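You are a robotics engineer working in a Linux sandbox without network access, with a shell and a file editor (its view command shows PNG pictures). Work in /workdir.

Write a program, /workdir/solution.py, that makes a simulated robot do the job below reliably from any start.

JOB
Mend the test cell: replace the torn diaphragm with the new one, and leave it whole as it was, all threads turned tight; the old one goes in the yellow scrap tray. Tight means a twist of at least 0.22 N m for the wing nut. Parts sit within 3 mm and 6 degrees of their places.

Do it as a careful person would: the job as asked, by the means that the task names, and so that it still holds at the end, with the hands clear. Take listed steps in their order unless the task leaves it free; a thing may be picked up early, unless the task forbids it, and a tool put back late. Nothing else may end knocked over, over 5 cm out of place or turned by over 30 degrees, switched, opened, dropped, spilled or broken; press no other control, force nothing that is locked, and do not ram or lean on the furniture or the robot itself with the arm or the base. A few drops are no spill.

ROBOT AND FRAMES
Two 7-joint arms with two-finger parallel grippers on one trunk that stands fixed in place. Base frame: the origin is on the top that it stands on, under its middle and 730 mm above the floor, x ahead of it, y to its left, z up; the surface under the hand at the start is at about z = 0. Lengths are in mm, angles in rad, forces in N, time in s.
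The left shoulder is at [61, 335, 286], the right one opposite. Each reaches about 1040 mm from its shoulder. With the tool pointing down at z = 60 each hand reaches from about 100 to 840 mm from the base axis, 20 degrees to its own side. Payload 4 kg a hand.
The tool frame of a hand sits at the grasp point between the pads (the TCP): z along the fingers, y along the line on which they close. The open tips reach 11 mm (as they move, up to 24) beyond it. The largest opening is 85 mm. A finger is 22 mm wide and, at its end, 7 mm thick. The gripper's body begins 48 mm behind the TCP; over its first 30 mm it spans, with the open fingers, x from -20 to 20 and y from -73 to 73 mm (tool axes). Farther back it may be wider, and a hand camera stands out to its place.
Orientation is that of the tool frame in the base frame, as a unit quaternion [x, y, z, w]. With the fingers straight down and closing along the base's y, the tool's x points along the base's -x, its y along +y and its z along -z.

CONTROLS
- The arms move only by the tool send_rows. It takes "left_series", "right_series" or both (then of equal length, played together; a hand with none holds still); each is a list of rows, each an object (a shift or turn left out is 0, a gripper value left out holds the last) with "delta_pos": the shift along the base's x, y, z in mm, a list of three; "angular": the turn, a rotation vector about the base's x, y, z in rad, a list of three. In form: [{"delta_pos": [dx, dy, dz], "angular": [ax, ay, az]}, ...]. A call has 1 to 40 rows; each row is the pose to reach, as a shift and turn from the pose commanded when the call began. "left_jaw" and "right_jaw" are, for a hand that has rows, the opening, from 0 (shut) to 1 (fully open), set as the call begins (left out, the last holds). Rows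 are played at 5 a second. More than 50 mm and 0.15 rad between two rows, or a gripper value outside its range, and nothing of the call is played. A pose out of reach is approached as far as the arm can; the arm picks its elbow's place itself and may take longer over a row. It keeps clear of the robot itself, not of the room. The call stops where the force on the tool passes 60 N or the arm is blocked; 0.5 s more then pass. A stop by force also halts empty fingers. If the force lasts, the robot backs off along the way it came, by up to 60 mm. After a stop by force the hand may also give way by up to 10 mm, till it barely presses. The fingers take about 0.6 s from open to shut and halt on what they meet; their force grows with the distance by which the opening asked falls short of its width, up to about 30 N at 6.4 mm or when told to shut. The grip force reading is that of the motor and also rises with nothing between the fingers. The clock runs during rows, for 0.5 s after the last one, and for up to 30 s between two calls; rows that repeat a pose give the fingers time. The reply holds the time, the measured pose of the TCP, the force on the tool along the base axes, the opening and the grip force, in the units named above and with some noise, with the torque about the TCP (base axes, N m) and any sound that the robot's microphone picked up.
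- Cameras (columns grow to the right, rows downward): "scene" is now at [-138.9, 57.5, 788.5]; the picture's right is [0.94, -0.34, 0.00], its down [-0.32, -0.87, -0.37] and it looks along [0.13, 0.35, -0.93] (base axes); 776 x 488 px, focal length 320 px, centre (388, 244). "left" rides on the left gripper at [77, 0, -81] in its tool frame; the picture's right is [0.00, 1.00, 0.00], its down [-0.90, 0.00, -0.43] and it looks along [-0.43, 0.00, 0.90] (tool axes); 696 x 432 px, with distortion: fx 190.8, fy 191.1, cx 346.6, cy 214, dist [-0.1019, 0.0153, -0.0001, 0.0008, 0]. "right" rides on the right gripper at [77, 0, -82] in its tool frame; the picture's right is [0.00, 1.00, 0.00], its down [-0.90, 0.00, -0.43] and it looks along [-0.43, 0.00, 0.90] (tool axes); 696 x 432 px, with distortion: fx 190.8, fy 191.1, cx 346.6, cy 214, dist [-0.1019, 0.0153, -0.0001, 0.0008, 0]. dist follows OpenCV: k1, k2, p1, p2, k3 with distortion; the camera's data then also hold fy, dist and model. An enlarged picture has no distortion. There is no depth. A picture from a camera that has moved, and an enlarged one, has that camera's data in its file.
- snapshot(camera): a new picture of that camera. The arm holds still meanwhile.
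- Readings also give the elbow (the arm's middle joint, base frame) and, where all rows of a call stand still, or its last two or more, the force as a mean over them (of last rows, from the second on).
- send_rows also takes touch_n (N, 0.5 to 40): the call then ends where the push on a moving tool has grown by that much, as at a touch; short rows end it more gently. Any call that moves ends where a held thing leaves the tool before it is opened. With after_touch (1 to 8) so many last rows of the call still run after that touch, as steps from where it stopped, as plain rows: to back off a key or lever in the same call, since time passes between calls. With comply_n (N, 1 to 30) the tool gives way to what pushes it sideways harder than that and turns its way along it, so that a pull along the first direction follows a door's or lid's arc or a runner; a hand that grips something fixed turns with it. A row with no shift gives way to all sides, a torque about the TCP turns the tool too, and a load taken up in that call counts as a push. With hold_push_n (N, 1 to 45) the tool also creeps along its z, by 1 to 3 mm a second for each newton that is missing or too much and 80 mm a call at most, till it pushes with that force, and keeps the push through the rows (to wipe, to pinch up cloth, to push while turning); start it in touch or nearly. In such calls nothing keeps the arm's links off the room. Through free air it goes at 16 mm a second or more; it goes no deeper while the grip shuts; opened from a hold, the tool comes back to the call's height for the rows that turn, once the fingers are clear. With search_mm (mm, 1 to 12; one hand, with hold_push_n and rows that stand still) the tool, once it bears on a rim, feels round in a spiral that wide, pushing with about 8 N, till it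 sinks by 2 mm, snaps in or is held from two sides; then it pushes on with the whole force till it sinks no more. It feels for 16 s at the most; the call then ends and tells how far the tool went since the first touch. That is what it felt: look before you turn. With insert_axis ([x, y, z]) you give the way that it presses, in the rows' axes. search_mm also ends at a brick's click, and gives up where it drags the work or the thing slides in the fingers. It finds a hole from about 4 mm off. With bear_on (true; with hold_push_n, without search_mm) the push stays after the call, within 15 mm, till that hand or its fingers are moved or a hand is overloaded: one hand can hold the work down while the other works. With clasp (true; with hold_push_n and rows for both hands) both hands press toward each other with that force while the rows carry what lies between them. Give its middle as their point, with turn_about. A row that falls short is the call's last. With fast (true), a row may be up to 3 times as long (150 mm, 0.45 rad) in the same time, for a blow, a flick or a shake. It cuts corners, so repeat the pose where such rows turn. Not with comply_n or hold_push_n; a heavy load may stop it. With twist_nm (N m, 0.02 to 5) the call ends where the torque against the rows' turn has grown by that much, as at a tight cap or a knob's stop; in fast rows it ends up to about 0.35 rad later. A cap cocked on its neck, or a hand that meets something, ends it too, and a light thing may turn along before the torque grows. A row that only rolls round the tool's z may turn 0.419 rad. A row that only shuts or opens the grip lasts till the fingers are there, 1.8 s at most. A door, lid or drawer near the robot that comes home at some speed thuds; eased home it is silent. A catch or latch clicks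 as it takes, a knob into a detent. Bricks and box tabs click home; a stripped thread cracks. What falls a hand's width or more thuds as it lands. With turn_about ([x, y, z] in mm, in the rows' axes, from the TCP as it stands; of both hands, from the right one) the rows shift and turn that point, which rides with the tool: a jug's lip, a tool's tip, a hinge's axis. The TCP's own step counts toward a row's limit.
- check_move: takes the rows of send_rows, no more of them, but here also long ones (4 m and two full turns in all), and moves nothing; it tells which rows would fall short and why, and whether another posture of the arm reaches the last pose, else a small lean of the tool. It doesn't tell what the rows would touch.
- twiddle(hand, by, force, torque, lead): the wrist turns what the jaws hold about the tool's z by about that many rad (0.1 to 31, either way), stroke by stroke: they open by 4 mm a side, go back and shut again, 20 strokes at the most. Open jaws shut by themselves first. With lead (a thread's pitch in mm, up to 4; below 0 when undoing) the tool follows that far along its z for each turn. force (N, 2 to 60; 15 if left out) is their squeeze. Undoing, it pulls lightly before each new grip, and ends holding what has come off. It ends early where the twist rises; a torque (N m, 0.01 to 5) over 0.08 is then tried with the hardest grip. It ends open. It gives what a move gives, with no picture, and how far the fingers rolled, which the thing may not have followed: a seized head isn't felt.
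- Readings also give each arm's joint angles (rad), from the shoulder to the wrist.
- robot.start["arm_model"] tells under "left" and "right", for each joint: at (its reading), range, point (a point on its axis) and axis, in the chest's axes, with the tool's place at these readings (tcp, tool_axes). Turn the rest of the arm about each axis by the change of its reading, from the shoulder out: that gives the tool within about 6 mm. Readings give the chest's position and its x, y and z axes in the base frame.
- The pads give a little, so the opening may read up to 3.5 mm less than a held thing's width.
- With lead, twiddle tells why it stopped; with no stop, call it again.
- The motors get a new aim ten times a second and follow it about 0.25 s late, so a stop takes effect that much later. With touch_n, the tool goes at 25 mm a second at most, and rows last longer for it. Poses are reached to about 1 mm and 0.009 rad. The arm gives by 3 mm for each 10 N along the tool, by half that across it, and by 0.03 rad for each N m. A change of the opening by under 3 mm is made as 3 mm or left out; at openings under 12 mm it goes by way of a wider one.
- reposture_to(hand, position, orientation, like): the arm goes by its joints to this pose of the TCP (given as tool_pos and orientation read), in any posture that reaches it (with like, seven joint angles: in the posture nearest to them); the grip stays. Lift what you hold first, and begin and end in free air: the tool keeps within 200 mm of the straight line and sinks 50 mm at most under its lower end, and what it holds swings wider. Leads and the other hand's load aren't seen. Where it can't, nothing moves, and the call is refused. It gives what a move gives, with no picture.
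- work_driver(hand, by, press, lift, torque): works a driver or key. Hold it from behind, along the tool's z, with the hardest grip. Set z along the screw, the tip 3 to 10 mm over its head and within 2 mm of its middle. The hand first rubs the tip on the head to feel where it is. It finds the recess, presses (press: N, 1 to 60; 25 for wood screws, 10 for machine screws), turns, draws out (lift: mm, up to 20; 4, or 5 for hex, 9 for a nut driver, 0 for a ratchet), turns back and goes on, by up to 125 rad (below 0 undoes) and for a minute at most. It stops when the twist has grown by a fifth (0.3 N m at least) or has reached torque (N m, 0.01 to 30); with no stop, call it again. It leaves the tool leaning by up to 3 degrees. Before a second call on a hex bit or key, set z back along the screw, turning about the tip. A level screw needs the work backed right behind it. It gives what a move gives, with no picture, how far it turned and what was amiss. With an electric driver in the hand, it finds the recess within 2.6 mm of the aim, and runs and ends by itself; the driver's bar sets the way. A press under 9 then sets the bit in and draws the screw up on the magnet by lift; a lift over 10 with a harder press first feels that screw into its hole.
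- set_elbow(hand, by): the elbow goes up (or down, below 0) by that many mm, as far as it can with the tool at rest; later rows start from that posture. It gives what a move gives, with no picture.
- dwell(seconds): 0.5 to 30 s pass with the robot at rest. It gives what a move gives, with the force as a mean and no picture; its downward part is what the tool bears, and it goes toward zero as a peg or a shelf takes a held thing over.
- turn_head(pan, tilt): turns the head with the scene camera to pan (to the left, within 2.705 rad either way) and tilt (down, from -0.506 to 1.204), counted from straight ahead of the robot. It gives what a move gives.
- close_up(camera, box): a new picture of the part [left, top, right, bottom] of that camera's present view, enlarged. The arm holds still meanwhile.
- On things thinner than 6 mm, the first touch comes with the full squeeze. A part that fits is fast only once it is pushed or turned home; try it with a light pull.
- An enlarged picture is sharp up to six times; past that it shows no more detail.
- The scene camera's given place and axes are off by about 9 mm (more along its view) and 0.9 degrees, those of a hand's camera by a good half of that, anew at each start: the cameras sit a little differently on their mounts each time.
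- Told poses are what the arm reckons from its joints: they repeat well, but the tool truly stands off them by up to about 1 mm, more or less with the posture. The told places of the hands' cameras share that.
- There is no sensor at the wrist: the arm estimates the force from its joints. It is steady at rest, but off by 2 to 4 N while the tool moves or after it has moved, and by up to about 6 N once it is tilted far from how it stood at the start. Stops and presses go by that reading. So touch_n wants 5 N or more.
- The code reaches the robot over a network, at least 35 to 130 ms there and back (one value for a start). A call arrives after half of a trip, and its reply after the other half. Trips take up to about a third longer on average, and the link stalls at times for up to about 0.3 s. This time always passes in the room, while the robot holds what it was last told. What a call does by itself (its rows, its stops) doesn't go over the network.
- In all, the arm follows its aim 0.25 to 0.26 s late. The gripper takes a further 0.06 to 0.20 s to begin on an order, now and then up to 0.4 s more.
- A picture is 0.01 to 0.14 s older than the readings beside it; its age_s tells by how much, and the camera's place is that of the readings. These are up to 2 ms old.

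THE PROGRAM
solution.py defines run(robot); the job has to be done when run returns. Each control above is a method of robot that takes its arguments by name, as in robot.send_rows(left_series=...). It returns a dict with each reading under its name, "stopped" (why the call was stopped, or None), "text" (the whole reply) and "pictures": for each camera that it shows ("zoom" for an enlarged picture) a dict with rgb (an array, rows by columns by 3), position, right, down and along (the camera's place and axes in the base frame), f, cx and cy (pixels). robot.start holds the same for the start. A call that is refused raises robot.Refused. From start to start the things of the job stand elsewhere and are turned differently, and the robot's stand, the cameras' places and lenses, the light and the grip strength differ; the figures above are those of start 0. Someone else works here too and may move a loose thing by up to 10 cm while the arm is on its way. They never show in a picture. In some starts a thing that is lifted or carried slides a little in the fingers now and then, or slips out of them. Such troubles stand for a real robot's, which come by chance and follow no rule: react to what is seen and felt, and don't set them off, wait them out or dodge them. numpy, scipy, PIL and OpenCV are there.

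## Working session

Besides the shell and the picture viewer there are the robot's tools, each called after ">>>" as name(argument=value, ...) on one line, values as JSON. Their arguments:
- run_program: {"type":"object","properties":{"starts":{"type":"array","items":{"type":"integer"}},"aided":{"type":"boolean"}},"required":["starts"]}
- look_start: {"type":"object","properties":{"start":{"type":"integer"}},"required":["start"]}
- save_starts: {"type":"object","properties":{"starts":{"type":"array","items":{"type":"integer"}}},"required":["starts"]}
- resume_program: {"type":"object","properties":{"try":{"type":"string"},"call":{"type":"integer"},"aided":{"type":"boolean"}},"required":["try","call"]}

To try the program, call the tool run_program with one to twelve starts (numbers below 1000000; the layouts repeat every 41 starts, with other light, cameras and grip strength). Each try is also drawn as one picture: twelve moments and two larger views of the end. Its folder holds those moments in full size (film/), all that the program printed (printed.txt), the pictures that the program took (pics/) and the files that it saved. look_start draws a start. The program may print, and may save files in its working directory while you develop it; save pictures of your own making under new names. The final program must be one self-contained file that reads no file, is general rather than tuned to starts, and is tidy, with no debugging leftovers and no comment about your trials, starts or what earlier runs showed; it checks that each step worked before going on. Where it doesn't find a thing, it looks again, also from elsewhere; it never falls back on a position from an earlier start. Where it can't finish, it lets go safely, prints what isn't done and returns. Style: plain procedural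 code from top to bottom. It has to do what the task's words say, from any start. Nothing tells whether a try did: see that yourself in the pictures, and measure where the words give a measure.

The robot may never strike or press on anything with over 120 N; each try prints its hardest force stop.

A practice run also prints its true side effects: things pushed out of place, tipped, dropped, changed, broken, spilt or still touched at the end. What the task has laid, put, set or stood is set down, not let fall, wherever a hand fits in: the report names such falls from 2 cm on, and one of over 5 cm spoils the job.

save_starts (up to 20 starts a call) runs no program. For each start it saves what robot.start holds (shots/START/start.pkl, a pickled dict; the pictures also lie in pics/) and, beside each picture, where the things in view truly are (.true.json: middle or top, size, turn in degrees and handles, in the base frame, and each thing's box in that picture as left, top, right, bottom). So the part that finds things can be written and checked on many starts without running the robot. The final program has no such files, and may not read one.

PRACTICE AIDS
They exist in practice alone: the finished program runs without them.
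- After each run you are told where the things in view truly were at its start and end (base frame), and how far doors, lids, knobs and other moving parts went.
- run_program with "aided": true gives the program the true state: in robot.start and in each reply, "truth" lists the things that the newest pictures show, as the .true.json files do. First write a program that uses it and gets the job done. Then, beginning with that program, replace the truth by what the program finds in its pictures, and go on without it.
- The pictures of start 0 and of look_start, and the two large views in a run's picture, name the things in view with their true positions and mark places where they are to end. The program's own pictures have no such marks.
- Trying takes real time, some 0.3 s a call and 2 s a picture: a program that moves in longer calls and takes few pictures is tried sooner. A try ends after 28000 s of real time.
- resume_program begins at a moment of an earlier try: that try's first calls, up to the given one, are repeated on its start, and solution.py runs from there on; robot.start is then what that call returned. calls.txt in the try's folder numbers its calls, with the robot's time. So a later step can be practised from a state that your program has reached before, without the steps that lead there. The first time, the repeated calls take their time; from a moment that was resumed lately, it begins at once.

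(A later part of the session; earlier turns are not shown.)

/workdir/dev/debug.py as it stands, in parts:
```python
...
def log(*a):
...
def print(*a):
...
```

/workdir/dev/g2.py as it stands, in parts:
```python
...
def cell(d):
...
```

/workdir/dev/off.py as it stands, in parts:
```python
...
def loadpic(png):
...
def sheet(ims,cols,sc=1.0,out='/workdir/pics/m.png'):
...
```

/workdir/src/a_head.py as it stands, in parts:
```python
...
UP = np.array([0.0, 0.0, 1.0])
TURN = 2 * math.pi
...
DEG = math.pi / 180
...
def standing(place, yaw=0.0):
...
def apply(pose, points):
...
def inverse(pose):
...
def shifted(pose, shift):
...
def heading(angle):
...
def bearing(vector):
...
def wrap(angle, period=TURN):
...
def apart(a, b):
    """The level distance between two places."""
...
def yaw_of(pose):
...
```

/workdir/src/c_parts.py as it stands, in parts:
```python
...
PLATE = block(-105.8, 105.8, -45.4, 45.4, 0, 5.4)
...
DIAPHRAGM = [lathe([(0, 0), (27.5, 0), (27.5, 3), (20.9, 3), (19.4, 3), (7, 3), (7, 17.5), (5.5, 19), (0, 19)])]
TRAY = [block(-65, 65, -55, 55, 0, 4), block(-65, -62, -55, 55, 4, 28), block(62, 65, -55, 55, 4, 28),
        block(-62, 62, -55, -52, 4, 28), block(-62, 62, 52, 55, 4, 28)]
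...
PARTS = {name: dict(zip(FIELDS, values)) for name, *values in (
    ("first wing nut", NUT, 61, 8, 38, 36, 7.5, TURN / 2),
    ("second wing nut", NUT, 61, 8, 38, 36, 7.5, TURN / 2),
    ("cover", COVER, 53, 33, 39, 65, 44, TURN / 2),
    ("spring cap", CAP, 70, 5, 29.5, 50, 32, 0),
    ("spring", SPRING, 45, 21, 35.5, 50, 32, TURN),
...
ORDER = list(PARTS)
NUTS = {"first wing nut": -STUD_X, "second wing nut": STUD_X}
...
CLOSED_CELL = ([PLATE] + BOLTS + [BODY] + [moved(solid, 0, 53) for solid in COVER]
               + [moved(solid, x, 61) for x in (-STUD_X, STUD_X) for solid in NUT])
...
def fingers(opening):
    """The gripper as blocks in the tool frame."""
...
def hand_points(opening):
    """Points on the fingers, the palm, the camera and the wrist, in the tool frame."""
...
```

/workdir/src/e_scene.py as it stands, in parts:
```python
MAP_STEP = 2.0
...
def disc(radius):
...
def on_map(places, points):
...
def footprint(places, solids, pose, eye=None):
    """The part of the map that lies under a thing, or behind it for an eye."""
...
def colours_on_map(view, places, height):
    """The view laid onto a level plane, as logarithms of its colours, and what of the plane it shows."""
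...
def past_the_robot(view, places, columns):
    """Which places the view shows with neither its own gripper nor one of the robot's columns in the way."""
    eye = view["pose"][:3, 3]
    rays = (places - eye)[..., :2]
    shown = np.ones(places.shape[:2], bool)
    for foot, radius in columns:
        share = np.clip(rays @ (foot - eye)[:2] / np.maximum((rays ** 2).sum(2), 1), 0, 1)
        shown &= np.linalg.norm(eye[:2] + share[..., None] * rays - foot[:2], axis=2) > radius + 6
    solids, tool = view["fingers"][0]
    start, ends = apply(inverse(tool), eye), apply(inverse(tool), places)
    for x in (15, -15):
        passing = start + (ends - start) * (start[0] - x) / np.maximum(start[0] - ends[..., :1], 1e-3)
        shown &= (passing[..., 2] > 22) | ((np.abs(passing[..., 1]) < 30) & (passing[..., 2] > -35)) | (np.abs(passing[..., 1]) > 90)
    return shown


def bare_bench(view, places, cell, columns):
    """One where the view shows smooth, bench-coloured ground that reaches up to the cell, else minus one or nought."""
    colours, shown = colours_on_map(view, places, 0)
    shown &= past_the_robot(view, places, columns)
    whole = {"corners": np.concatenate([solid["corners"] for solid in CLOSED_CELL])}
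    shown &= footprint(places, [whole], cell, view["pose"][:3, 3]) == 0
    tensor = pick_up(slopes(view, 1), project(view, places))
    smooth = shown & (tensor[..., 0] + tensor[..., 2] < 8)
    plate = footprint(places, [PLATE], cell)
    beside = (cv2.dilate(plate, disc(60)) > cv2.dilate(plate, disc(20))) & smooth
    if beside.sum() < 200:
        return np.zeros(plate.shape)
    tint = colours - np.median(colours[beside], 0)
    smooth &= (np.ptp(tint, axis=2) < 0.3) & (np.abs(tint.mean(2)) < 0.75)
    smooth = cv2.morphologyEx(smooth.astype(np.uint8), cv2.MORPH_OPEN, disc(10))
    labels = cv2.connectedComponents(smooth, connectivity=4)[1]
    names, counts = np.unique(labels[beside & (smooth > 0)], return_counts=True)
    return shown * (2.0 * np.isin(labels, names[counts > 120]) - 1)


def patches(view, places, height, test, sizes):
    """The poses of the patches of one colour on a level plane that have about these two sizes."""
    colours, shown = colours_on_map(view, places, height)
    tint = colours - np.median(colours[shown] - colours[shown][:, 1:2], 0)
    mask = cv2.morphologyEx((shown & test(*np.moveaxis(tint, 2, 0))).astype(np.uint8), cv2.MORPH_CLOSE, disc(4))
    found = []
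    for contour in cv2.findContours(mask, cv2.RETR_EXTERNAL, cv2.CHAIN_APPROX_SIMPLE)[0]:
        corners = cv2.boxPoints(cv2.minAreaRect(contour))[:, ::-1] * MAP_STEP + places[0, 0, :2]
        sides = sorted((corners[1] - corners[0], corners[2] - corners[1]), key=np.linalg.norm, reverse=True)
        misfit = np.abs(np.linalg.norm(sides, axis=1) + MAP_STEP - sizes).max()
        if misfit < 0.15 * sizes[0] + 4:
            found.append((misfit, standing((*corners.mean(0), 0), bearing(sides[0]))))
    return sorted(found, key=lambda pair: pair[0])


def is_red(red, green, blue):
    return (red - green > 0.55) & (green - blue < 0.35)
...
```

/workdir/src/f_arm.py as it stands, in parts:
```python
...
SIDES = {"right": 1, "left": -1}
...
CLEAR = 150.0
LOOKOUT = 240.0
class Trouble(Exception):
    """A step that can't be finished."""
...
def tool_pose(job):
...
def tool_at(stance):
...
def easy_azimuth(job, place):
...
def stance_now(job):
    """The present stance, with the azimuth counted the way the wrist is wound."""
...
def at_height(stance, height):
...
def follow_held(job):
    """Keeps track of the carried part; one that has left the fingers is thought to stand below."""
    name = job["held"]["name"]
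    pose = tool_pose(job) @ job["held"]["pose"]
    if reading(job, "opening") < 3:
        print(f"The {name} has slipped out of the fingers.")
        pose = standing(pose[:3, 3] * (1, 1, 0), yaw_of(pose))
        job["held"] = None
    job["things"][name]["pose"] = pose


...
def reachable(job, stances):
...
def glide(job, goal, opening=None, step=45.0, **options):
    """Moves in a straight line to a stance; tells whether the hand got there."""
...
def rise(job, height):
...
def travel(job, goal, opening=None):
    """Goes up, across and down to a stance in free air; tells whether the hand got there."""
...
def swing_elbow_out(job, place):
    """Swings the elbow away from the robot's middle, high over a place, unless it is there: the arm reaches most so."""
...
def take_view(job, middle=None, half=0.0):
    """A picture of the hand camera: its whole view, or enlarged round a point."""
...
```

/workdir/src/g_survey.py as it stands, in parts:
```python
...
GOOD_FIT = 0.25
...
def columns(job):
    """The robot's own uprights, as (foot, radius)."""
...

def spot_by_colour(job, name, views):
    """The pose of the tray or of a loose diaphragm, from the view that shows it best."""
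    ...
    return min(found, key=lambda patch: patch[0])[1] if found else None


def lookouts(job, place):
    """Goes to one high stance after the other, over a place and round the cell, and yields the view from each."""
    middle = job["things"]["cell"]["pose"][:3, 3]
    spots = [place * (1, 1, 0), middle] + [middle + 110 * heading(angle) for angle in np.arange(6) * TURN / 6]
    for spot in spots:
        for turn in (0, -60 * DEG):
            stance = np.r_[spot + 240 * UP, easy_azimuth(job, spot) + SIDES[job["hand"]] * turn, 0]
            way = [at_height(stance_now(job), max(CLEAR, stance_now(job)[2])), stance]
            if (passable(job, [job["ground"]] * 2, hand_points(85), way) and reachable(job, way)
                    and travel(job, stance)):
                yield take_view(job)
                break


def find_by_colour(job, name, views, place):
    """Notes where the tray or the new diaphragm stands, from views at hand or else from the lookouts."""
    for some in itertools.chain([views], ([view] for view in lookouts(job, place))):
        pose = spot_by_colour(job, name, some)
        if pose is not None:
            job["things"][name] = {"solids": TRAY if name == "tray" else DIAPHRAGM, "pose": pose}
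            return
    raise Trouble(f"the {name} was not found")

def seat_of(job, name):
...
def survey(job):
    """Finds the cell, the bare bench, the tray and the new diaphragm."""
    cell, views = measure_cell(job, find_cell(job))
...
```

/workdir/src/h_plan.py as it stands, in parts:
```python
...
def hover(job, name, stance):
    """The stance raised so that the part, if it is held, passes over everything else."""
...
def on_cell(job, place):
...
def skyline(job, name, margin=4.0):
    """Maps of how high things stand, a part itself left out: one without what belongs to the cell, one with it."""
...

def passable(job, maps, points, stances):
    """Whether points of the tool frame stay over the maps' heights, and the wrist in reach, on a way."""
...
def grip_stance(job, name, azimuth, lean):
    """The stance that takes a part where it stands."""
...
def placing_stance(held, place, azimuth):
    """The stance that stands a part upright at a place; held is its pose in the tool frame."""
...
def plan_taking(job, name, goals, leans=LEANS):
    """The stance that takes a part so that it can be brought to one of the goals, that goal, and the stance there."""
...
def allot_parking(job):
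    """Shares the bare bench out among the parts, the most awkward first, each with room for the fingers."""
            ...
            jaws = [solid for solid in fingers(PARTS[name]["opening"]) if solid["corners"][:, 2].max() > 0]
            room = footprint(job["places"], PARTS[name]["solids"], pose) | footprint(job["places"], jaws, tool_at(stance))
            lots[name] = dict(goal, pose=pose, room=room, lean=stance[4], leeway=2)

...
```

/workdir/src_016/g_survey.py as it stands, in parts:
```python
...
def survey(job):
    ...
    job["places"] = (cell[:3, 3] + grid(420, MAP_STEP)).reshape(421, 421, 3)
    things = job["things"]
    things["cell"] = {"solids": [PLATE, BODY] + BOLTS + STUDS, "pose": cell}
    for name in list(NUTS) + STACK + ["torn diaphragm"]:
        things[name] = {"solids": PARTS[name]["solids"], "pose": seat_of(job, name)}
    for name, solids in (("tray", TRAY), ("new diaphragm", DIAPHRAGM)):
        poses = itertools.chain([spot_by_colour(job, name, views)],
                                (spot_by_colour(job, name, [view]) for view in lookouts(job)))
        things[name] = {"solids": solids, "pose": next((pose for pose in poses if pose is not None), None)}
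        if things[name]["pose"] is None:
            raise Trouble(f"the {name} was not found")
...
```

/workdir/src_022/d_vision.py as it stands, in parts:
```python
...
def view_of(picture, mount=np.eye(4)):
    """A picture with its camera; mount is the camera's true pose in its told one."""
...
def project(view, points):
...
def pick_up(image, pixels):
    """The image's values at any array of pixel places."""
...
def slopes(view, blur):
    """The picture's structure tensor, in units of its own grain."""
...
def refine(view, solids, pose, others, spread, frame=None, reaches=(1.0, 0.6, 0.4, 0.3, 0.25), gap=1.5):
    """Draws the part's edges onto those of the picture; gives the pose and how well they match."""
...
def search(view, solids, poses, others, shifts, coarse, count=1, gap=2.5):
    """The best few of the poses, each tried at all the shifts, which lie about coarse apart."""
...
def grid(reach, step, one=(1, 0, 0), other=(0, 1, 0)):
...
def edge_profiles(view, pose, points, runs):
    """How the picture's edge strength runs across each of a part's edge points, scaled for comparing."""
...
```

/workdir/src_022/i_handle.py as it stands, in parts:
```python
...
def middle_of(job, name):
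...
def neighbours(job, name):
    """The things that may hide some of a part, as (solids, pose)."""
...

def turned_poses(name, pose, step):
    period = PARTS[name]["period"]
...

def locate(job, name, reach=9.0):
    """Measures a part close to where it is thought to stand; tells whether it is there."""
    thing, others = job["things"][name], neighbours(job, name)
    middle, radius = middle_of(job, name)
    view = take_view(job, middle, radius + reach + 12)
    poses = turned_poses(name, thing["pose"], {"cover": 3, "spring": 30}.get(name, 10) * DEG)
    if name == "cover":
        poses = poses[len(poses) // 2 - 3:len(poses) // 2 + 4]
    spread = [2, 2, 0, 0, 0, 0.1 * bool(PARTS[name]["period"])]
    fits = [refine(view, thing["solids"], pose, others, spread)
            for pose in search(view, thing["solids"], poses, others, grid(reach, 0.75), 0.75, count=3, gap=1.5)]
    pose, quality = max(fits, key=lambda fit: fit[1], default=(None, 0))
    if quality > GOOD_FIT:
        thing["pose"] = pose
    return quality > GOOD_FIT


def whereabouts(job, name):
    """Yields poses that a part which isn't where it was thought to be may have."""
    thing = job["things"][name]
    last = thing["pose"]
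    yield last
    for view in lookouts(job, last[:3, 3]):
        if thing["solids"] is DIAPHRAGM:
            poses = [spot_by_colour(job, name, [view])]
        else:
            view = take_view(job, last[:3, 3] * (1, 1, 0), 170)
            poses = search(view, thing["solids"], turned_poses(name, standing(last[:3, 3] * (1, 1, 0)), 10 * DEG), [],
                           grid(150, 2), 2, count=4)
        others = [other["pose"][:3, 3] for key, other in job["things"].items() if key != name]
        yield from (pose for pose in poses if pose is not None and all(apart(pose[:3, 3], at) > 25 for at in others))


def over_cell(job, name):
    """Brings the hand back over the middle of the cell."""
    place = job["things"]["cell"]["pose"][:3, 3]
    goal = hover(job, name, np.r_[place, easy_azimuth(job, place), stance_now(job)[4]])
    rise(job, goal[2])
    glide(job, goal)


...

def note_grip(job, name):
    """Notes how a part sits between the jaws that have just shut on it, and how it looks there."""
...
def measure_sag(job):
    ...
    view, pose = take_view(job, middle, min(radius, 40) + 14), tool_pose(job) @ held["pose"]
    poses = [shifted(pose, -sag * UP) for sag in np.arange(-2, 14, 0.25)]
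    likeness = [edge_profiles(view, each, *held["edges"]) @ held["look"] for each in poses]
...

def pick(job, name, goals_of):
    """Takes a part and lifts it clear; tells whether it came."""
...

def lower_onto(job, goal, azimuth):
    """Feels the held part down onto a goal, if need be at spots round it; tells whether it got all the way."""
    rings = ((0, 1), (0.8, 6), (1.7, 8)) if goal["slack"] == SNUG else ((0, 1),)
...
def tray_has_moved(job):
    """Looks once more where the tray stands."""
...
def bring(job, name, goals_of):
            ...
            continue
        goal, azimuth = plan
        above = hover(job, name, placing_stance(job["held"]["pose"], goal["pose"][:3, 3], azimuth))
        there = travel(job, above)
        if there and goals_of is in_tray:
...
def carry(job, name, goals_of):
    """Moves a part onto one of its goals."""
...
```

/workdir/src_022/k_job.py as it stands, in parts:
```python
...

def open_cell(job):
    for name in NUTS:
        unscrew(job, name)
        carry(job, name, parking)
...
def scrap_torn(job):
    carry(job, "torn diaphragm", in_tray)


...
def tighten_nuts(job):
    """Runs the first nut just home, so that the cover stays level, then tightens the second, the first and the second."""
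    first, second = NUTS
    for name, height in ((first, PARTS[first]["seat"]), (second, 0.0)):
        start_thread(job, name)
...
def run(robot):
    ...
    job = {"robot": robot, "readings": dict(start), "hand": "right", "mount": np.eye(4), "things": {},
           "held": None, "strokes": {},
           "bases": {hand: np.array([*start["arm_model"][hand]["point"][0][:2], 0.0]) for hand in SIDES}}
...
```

View /workdir/pics/m.png

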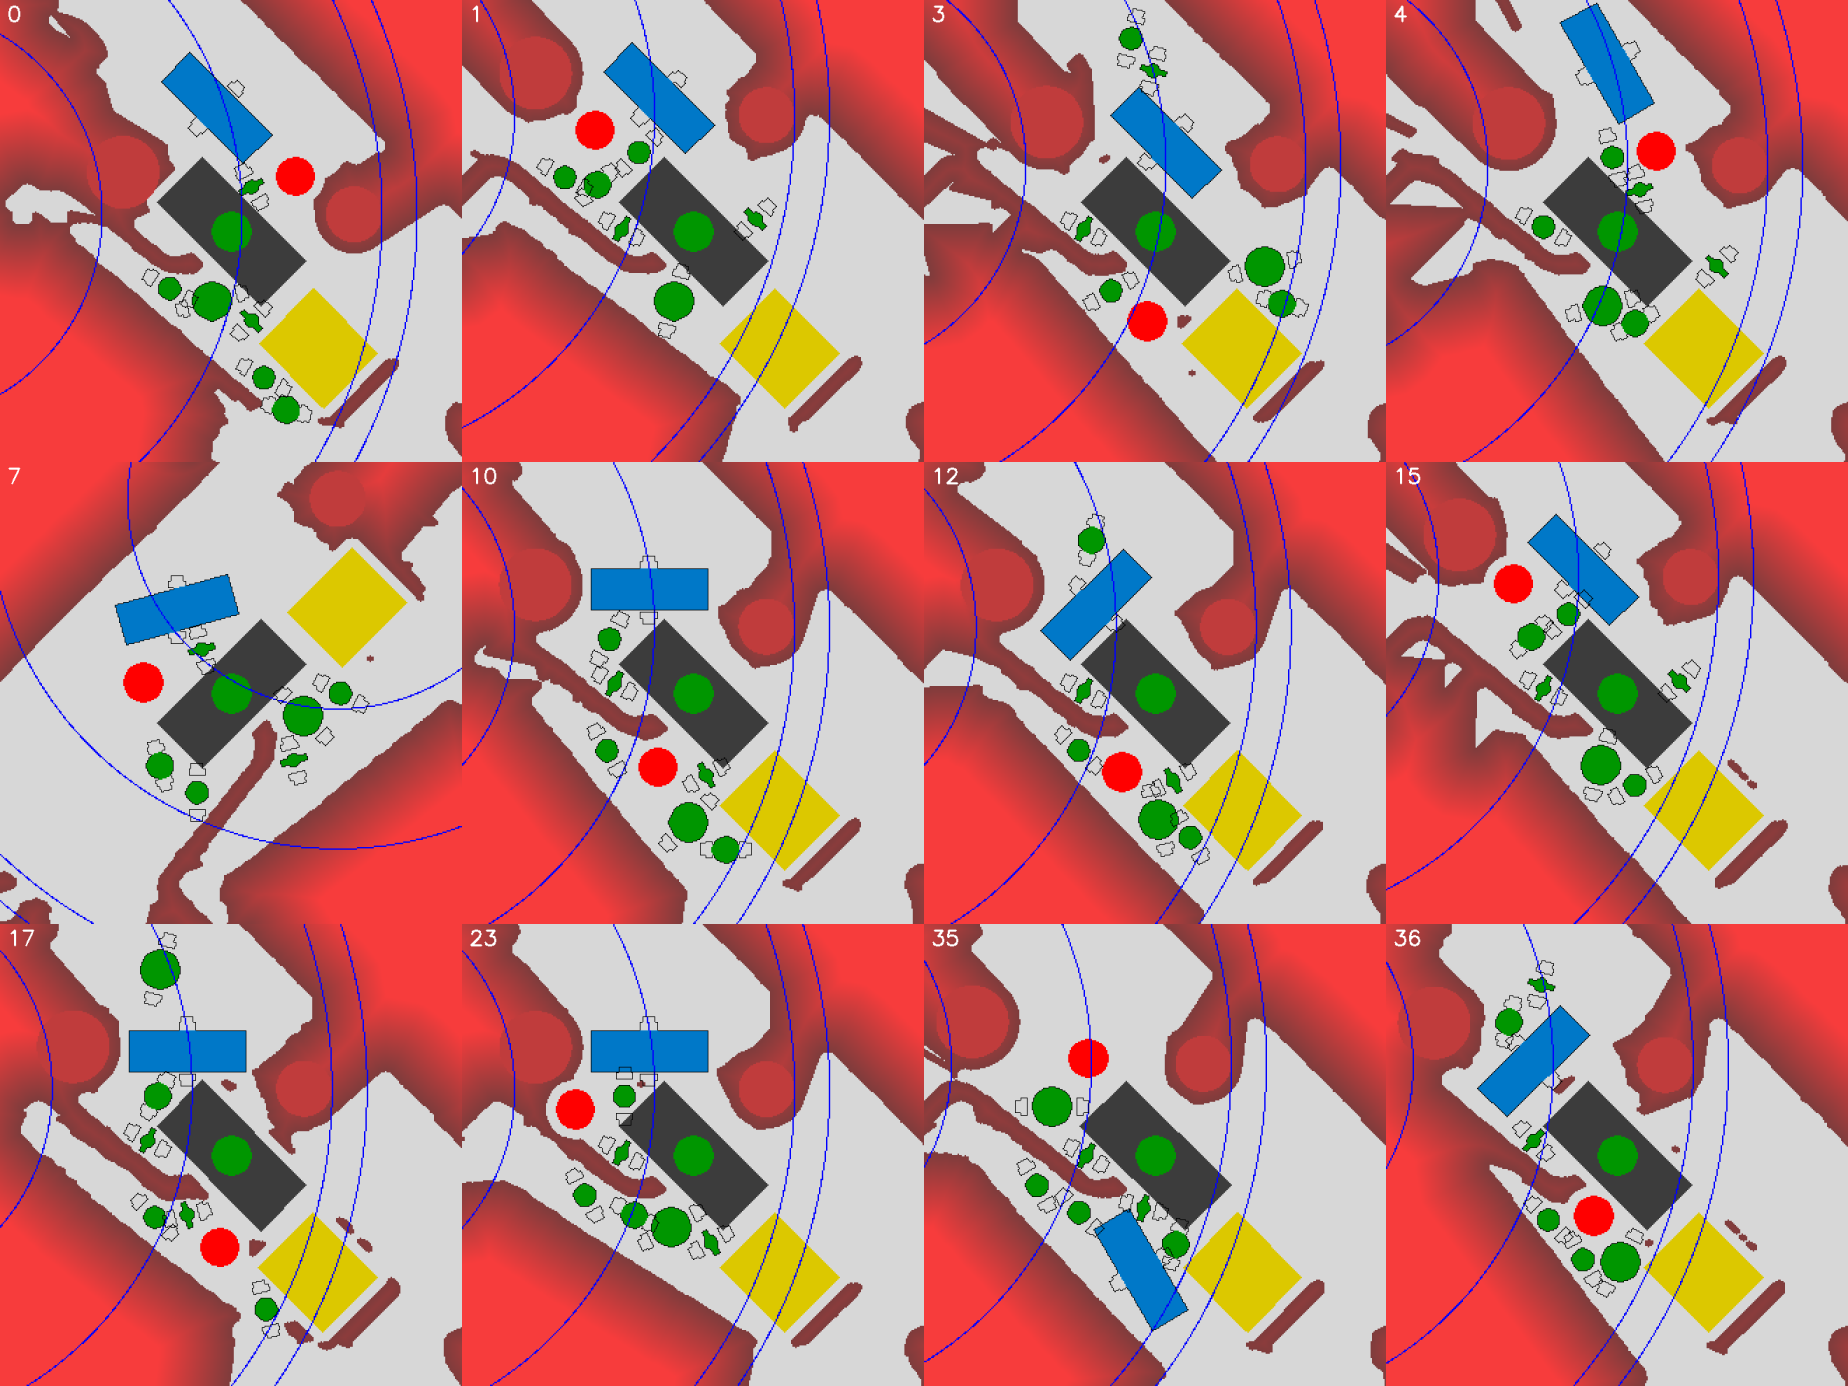

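```bash
cd /workdir; python3 - <<'E'
p='src/h_plan.py'; s=open(p).read()
s=s.replace('''            room = footprint(job["places"], PARTS[name]["solids"], pose) | footprint(job["places"], jaws, tool_at(stance))
''','''            room = cv2.dilate(footprint(job["places"], PARTS[name]["solids"], pose), disc(6))
            room |= footprint(job["places"], jaws, tool_at(stance))
''')
open(p,'w').write(s)

p='src/e_scene.py'; s=open(p).read()
a=s.index('def bare_bench'); b=s.index('def patches')
s=s[:a]+'''def bench_like(view, places, shown, sample):
    """Which of the shown places look smooth, and coloured as most of a sample of them."""
    tensor = pick_up(slopes(view, 1), project(view, places))
    smooth = shown & (tensor[..., 0] + tensor[..., 2] < 8)
    if (smooth & sample).sum() < 200:
        return None
    colours = colours_on_map(view, places, 0)[0]
    tint = colours - np.median(colours[smooth & sample], 0)
    return smooth & (np.ptp(tint, axis=2) < 0.3) & (np.abs(tint.mean(2)) < 0.75)


def bare_bench(view, places, cell, columns):
    """One where the view shows bench that reaches up to the cell, else minus one, or nought where it shows nothing."""
    whole = {"corners": np.concatenate([solid["corners"] for solid in CLOSED_CELL])}
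    shown = past_the_robot(view, places, columns) & (footprint(places, [whole], cell, view["pose"][:3, 3]) == 0)
    plate = footprint(places, [PLATE], cell)
    beside = cv2.dilate(plate, disc(60)) > cv2.dilate(plate, disc(20))
    bench = bench_like(view, places, shown, beside)
    if bench is None:
        return np.zeros(plate.shape)
    bench = cv2.morphologyEx(bench.astype(np.uint8), cv2.MORPH_OPEN, disc(10))
    labels = cv2.connectedComponents(bench, connectivity=4)[1]
    names, counts = np.unique(labels[beside & (bench > 0)], return_counts=True)
    return shown * (2.0 * np.isin(labels, names[counts > 120]) - 1)


def blobs(view, places, shown, solids):
    """Poses for a part at the blots of about its size among the shown places, the likeliest first."""
    bench, eye = bench_like(view, places, shown, shown), view["pose"][:3, 3]
    if bench is None:
        return []
    blots = cv2.morphologyEx((shown & ~bench).astype(np.uint8), cv2.MORPH_CLOSE, disc(4))
    cv2.fillPoly(blots, cv2.findContours(blots, cv2.RETR_EXTERNAL, cv2.CHAIN_APPROX_SIMPLE)[0], 1)
    blots = cv2.morphologyEx(blots, cv2.MORPH_OPEN, disc(6))
    found = []
    for contour in cv2.findContours(blots, cv2.RETR_EXTERNAL, cv2.CHAIN_APPROX_SIMPLE)[0]:
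        corners = cv2.boxPoints(cv2.minAreaRect(contour))[:, ::-1] * MAP_STEP + places[0, 0, :2]
        pose = standing((*corners.mean(0), 0), bearing(max(np.diff(corners, axis=0), key=np.linalg.norm)))
        shade = footprint(places, solids, pose, eye) > 0
        if shade.any():
            misfit = abs(math.log(cv2.contourArea(contour) / (cv2.dilate(shade * np.uint8(1), disc(4)).sum()) + 1e-6))
            found.append((misfit, shifted(pose, pose[:3, 3] - places[shade].mean(0))))
    return [pose for misfit, pose in sorted(found, key=lambda pair: pair[0]) if misfit < 1.2]


'''+s[b:]
s=s.replace('''    """Which places the view shows with neither its own gripper nor one of the robot's columns in the way."""
    eye = view["pose"][:3, 3]
    rays = (places - eye)[..., :2]
    shown = np.ones(places.shape[:2], bool)
''','''    """Which places the view shows with neither its own gripper nor one of the robot's columns in the way."""
    eye = view["pose"][:3, 3]
    rays = (places - eye)[..., :2]
    shown = colours_on_map(view, places, 0)[1]
''')
open(p,'w').write(s)
E
cat > dev/st.py <<'E'
exec(open('/workdir/dev/mp.py').read().split("if __name__")[0])
import re
def wide(d,n):
    # state from the nearest saved state before call n
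    f=[x for x in sorted(glob.glob(d+'/v*.pkl')) if int(re.search(r'v(\d+)_',x).group(1))<=n][-1]
    job=pickle.load(open(f,'rb'))['state']; job.update(pickle.load(open(d+'/maps.pkl','rb')))
    v=view_of(loadpic(d+'/pics/%03d_right.png'%n),job['mount'])
    tool=v['told']@inverse(job['lens']['pose']); v['fingers']=[(fingers(85),tool)]
    return job,v
def strays(job,name,view):
    places=job['places']
    shown=past_the_robot(view,places,columns(job))&(job['ground']==0)
    for other,thing in job['things'].items():
        if other!=name: shown&=cv2.dilate(footprint(places,thing['solids'],thing['pose'],view['pose'][:3,3]),disc(4))==0
    return blobs(view,places,shown,PARTS[name]['solids']),shown
if __name__=='__main__':
    ims=[]
    for s in (0,1,4,10,12,15,23,35):
        d='/workdir/runs/019_start%d'%s
        ns=[int(os.path.basename(f)[:-10]) for f in sorted(glob.glob(d+'/pics/*_right.png'))]
        for n in [n for n in ns if n>100][:5]:
            job,v=wide(d,n); out=[]
            for name in ORDER:
                t=job['things'][name]['pose'][:3,3]
                if t[2]>5: continue
                P,shown=strays(job,name,v)
                vis=pick_up(shown.astype(np.float32),on_map(job['places'],t[None])[None])[0,0]
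                e=[round(apart(p[:3,3],t)) for p in P]
                out.append('%s%s:%s'%(name[:8],'' if vis>.5 else '(hid)',e[:5]))
            print(s,n,round(v['pose'][2,3]),' '.join(out))
            c=colours_on_map(v,job['places'],0)[0]; im=(np.exp(c)-15).clip(0,255); _,shown=strays(job,'torn diaphragm',v); b=bench_like(v,job['places'],shown,shown)
            im[~shown]*=.6; im[shown&~b]=im[shown&~b]*.5+[120,0,120]
            ims.append(im.astype(np.uint8)[40:-40,40:-40])
    sheet(ims,4,1.3)
E
python3 dev/st.py
```

```text
0 333 194 first wi:[25, 174] second w(hid):[26, 132] cover(hid):[] spring c(hid):[286, 454, 321] spring:[14] piston(hid):[60] clamp ri(hid):[] torn dia(hid):[] new diap(hid):[]
1 303 207 first wi:[49] second w(hid):[172] cover(hid):[] spring c(hid):[284] spring(hid):[244] piston(hid):[352] clamp ri(hid):[433] torn dia(hid):[121]
1 449 320 first wi:[1, 205, 206, 83] second w:[5, 102, 140, 199] torn dia(hid):[367]
1 455 320 first wi:[2, 231, 295] second w:[2, 111, 216] torn dia(hid):[]
1 459 321 first wi:[2, 180, 192, 80] second w:[82, 5, 147, 198] torn dia(hid):[343]
1 470 321 first wi:[395, 1, 90] second w:[7, 301, 196] torn dia(hid):[507, 65]
4 329 187 first wi(hid):[139, 25] second w(hid):[212, 142] cover(hid):[] spring c:[37, 156] spring(hid):[132] piston(hid):[199] clamp ri:[18, 199] torn dia(hid):[159]
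10 343 201 first wi(hid):[231] second w:[11, 126] cover(hid):[] spring c(hid):[194] spring:[8] piston(hid):[] clamp ri(hid):[] torn dia(hid):[]
10 440 316 first wi:[1, 72, 218, 249] second w:[259, 410, 35] cover:[63] spring c:[5, 299, 472, 105] spring:[524, 130, 361] torn dia(hid):[513, 382]
10 445 313 first wi:[10, 218, 344, 80, 211] second w:[162, 18, 214, 363, 288] cover(hid):[] spring c:[4, 122, 238, 90, 429] spring:[48, 300, 113] torn dia(hid):[341, 115]
10 453 315 first wi:[2, 242] second w:[17, 418] cover:[31, 157] spring c(hid):[474, 19] spring(hid):[531] torn dia(hid):[528]
10 458 314 first wi:[4, 134] second w:[13, 310] cover(hid):[] spring c:[4, 365] spring(hid):[] torn dia(hid):[]
12 454 208 first wi(hid):[] second w(hid):[21] cover(hid):[] spring c(hid):[181] spring(hid):[] piston(hid):[] clamp ri(hid):[] torn dia(hid):[]
15 323 210 first wi:[42] second w(hid):[290] cover(hid):[] spring c(hid):[178] spring(hid):[259] piston(hid):[255] clamp ri(hid):[201] torn dia(hid):[115]
23 444 210 first wi(hid):[49] second w(hid):[171] cover(hid):[] spring c(hid):[28] spring(hid):[] piston(hid):[] clamp ri(hid):[] torn dia(hid):[]
35 1023 315 first wi:[108, 4, 118, 188] second w:[157] cover:[4, 515, 359] spring c:[2, 173, 194, 280, 406] spring:[3, 145, 258, 117, 361] piston:[325, 2, 337, 268, 424] clamp ri:[155, 194] torn dia(hid):[412, 416, 574, 412]
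35 1168 313 first wi:[141, 290, 86, 146] second w:[145, 239, 79, 113] cover:[296, 329] spring c:[2, 225, 387, 112, 240] spring(hid):[345, 29, 213, 110, 221] piston:[383, 2, 258, 183, 329] clamp ri:[192, 148, 16] torn dia(hid):[539, 391, 407, 324, 372]
35 853 214 first wi(hid):[179] second w(hid):[248] cover(hid):[] spring c(hid):[140] spring(hid):[206] piston(hid):[160] clamp ri(hid):[371] torn dia(hid):[127]
```

View /workdir/pics/m.png

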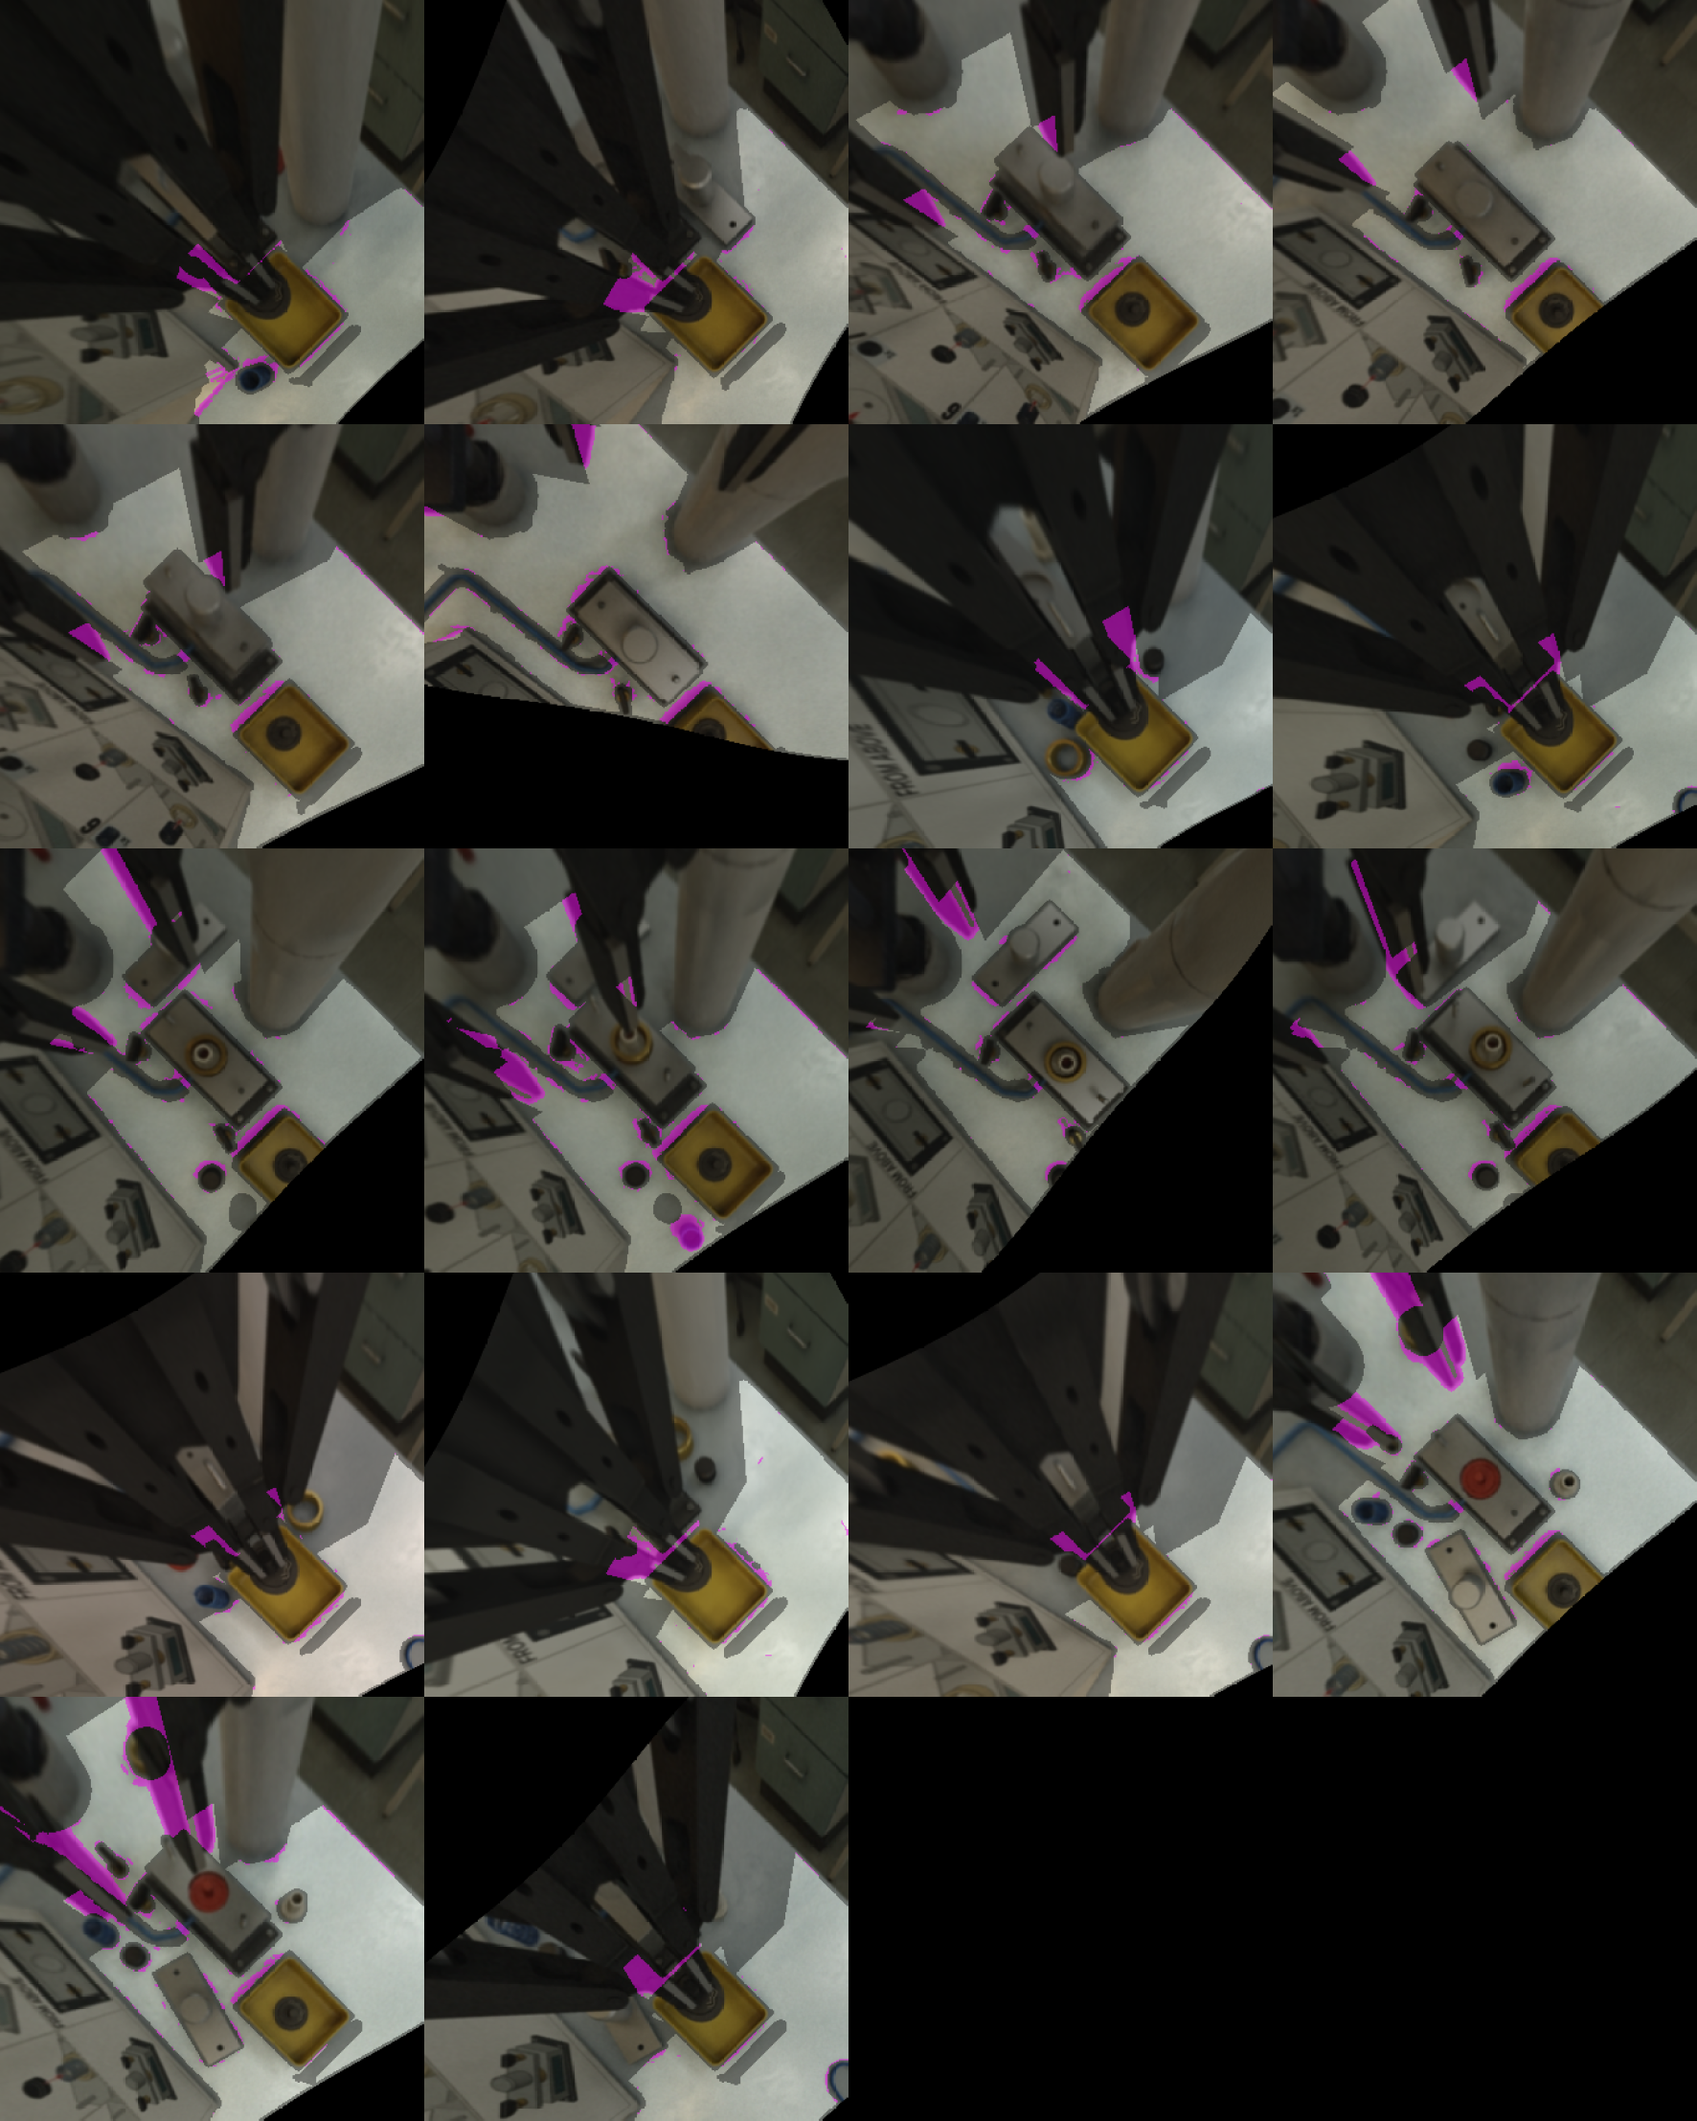

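```bash
cd /workdir; python3 - <<'E'
p='src/g_survey.py'; s=open(p).read()
a=s.index('def spot_by_colour'); b=s.index('def find_by_colour')
s=s[:a]+'''def lookouts(job, place):
    """Takes the hand to one high stance after the other, from over a place outward, and yields the view from each."""
    visited = []
    for spot, turn in itertools.product(place * (1, 1, 0) + sorted(grid(240, 40), key=np.linalg.norm), (0, -60, 60)):
        if len(visited) < 9 and all(apart(spot, other) > 85 for other in visited):
            azimuth = easy_azimuth(job, spot) + SIDES[job["hand"]] * turn * DEG
            stance = np.r_[spot - 50 * heading(azimuth) + LOOKOUT * UP, azimuth, 0]
            way = [at_height(stance_now(job), max(CLEAR, stance_now(job)[2])), stance]
            if (passable(job, [job["ground"]] * 2, hand_points(85), way) and reachable(job, way)
                    and rise(job, CLEAR) and travel(job, stance, None if job["held"] else 85)):
                visited.append(spot)
                yield take_view(job)


'''+s[b:]
s=s.replace('''    for some in itertools.chain([views], ([view] for view in lookouts(job, place))):
        pose = spot_by_colour(job, name, some)
        if pose is not None:
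            job["things"][name] = {"solids": TRAY if name == "tray" else DIAPHRAGM, "pose": pose}
            return
''','''    solids, *look = (TRAY, 24, is_yellow, (130, 110)) if name == "tray" else (DIAPHRAGM, 3, is_red, (55, 55))
    for some in itertools.chain([views], ([view] for view in lookouts(job, place))):
        found = [patch for view in some for patch in patches(view, job["places"], *look)]
        if found:
            job["things"][name] = {"solids": solids, "pose": min(found, key=lambda patch: patch[0])[1]}
            return
''')
s=s.replace('''    """Finds the cell, the bare bench, the tray and the new diaphragm."""''','''    """Finds the cell, the bare bench, the tray and the new diaphragm."""''')
open(p,'w').write(s)

p='src/e_scene.py'; s=open(p).read()
s=s.replace('''    """The poses of the patches of one colour on a level plane that have about these two sizes."""''','''    """The patches of one colour on a level plane that have about these two sizes, as (misfit, pose)."""''')
s=s.replace('''    return sorted(found, key=lambda pair: pair[0])


def is_red''','''    return found


def is_red''')
open(p,'w').write(s)

p='src/f_arm.py'; s=open(p).read()
s=s.replace('''    """Keeps track of the carried part; one that has left the fingers is thought to stand below."""''','''    """Keeps track of the carried part."""''')
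s=s.replace('''        pose = standing(pose[:3, 3] * (1, 1, 0), yaw_of(pose))
''','''        pose = fallen_pose(job, name, pose)
''')
open(p,'w').write(s)

p='src/h_plan.py'; s=open(p).read()
s=s.replace('''def passable(''','''def fallen_pose(job, name, pose):
    """Where a part that has dropped from a pose likely stands: on its seat if it was over it, else on what is below."""
    place = seat_of(job, name)[:3, 3]
    if apart(place, pose[:3, 3]) > 10:
        heights = skyline(dict(job, ground=0 * job["ground"]), name, 1)[1]
        place = np.r_[pose[:2, 3], pick_up(heights, on_map(job["places"], [[pose[:3, 3]]]))[0]]
    return standing(place, yaw_of(pose))


def passable(''',1)
open(p,'w').write(s)

p='src/i_handle.py'; s=open(p).read()
a=s.index('def turned_poses'); b=s.index('def note_grip')
s=s[:a]+'''def locate(job, name, reach=9.0):
    """Measures a part within reach of where it is thought to stand; tells whether it is there."""
    thing, others, period = job["things"][name], neighbours(job, name), PARTS[name]["period"]
    middle, radius = middle_of(job, name)
    view = take_view(job, middle, radius + reach + 12)
    span, step = (1.2 * reach * DEG, 3 * DEG) if name == "cover" else (period / 2, period / 15)
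    yaws = np.arange(-span, span, step) if period else [0.0]
    poses, coarse = [thing["pose"] @ standing((0, 0, 0), yaw) for yaw in yaws], max(0.75, reach / 22)
    spread = [2, 2, 0, 0, 0, 0.1 * bool(period)]
    fits = [refine(view, thing["solids"], pose, others, spread, reaches=(1.35 * coarse, 0.6, 0.4, 0.3, 0.25))
            for pose in search(view, thing["solids"], poses, others, grid(reach, coarse), coarse, count=3, gap=1.5)]
    pose, quality = max(fits, key=lambda fit: fit[1], default=(None, 0))
    if quality > GOOD_FIT:
        thing["pose"] = pose
    return quality > GOOD_FIT


def strays(job, name, view):
    """Poses for a lost part at what a view shows on ground that was bare, the known things left out."""
    places = job["places"]
    shown = past_the_robot(view, places, columns(job)) & (job["ground"] == 0)
    for other, thing in job["things"].items():
        if other != name:
            shown &= cv2.dilate(footprint(places, thing["solids"], thing["pose"], view["pose"][:3, 3]), disc(4)) == 0
    return blobs(view, places, shown, PARTS[name]["solids"])


def whereabouts(job, name):
    """Yields the pose that a part is thought to have, and then those at which it is seen from the lookouts."""
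    thing = job["things"][name]
    last = thing["pose"]
    yield last
    for view in lookouts(job, last[:3, 3]):
        seen = []
        for thing["pose"] in [last] + [pose for pose in strays(job, name, view) if apart(pose[:3, 3], last[:3, 3]) < 200][:4]:
            if locate(job, name, 45 if name == "cover" else 20):
                seen.append(thing["pose"])
        thing["pose"] = last
        yield from seen


def over_cell(job, name):
    """Brings the hand back over the middle of the cell."""
    place = job["things"]["cell"]["pose"][:3, 3]
    goal = hover(job, name, np.r_[place, easy_azimuth(job, place), stance_now(job)[4]])
    rise(job, goal[2])
    glide(job, goal)


def come_over(job, name, goals_of):
    """Brings the open hand over a part that it has seen there; gives the stance that takes it."""
    thing = job["things"][name]
    swing_elbow_out(job, job["things"]["cell"]["pose"][:3, 3])
    for thing["pose"] in itertools.islice(whereabouts(job, name), 10):
        for _ in range(3):
            plan = plan_taking(job, name, goals_of(job, name))
            if plan is None and not on_cell(job, stance_now(job)):
                over_cell(job, name)
                plan = plan_taking(job, name, goals_of(job, name))
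            if not (plan and travel(job, hover(job, name, plan[0]), PARTS[name]["opening"]) and locate(job, name)):
                break
            azimuth, lean = plan[0][3:]
            turn = wrap(yaw_of(thing["pose"]) - azimuth, TURN / 2) if name in NUTS else 0.0
            stance = grip_stance(job, name, azimuth + turn, lean)
            if apart(stance, plan[0]) < 4 and abs(turn) < 0.2:
                return stance
    raise Trouble(f"the {name} was not found within reach")


'''+s[b:]
a=s.index('    poses = [shifted(pose, -sag'); b=s.index('def pick(')
s=s[:a]+'''    sags = np.arange(-2, 14, 0.25)
    likeness = np.array([edge_profiles(view, shifted(pose, -sag * UP), *held["edges"]) @ held["look"] for sag in sags])
    sag = sags[likeness.argmax()]
    if likeness.max() > max(0.3, likeness[np.abs(sags) < 1].max() + 0.25 * (sag > 1.5) - 1e-6):
        held["pose"] = inverse(tool_pose(job)) @ shifted(pose, -sag * UP)


'''+s[b:]
s=s.replace('''        goal, azimuth = plan
        above = hover(job, name, placing_stance(job["held"]["pose"], goal["pose"][:3, 3], azimuth))
''','''        goal, above = plan[0], hover(job, name, plan[1])
''').replace("lower_onto(job, goal, azimuth):\n            return goal","lower_onto(job, goal, above[3]):\n            return goal")
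open(p,'w').write(s)

p='src/k_job.py'; s=open(p).read()
s=s.replace('''def open_cell(job):
''','''def open_cell(job):
    allot_parking(job)
''')
s=s.replace('''    carry(job, "torn diaphragm", in_tray)
''','''    things = job["things"]
    for _ in range(3):
        carry(job, "torn diaphragm", in_tray)
        tray_has_moved(job)
        x, y, _ = apply(inverse(things["tray"]["pose"]), things["torn diaphragm"]["pose"][:3, 3])
        if abs(x) < 42 and abs(y) < 32:
            return
    raise Trouble("the torn diaphragm doesn't lie in the tray")
''')
s=s.replace('''    first, second = NUTS
''','''    second, first = NUTS
''')
s=s.replace('''"held": None, "strokes": {},''','''"held": None, "strokes": {}, "lots": {},''')
open(p,'w').write(s)
E
grep -n "def tighten_nuts" -A14 src/k_job.py
```

```text
32:def tighten_nuts(job):
33-    """Runs the first nut just home, so that the cover stays level, then tightens the second, the first and the second."""
34-    second, first = NUTS
35-    for name, height in ((first, PARTS[first]["seat"]), (second, 0.0)):
36-        start_thread(job, name)
37-        run_down(job, name, height)
38-    for name in (first, second):
39-        reach_nut(job, name)
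40-        run_down(job, name)
41-        if not locate(job, name, 3):
42-            raise Trouble(f"the {name} doesn't sit on the cover")
43-
44-
45-def clear_away(job):
46-    """Sets down what is still held, lets go and lifts the hand away."""
```

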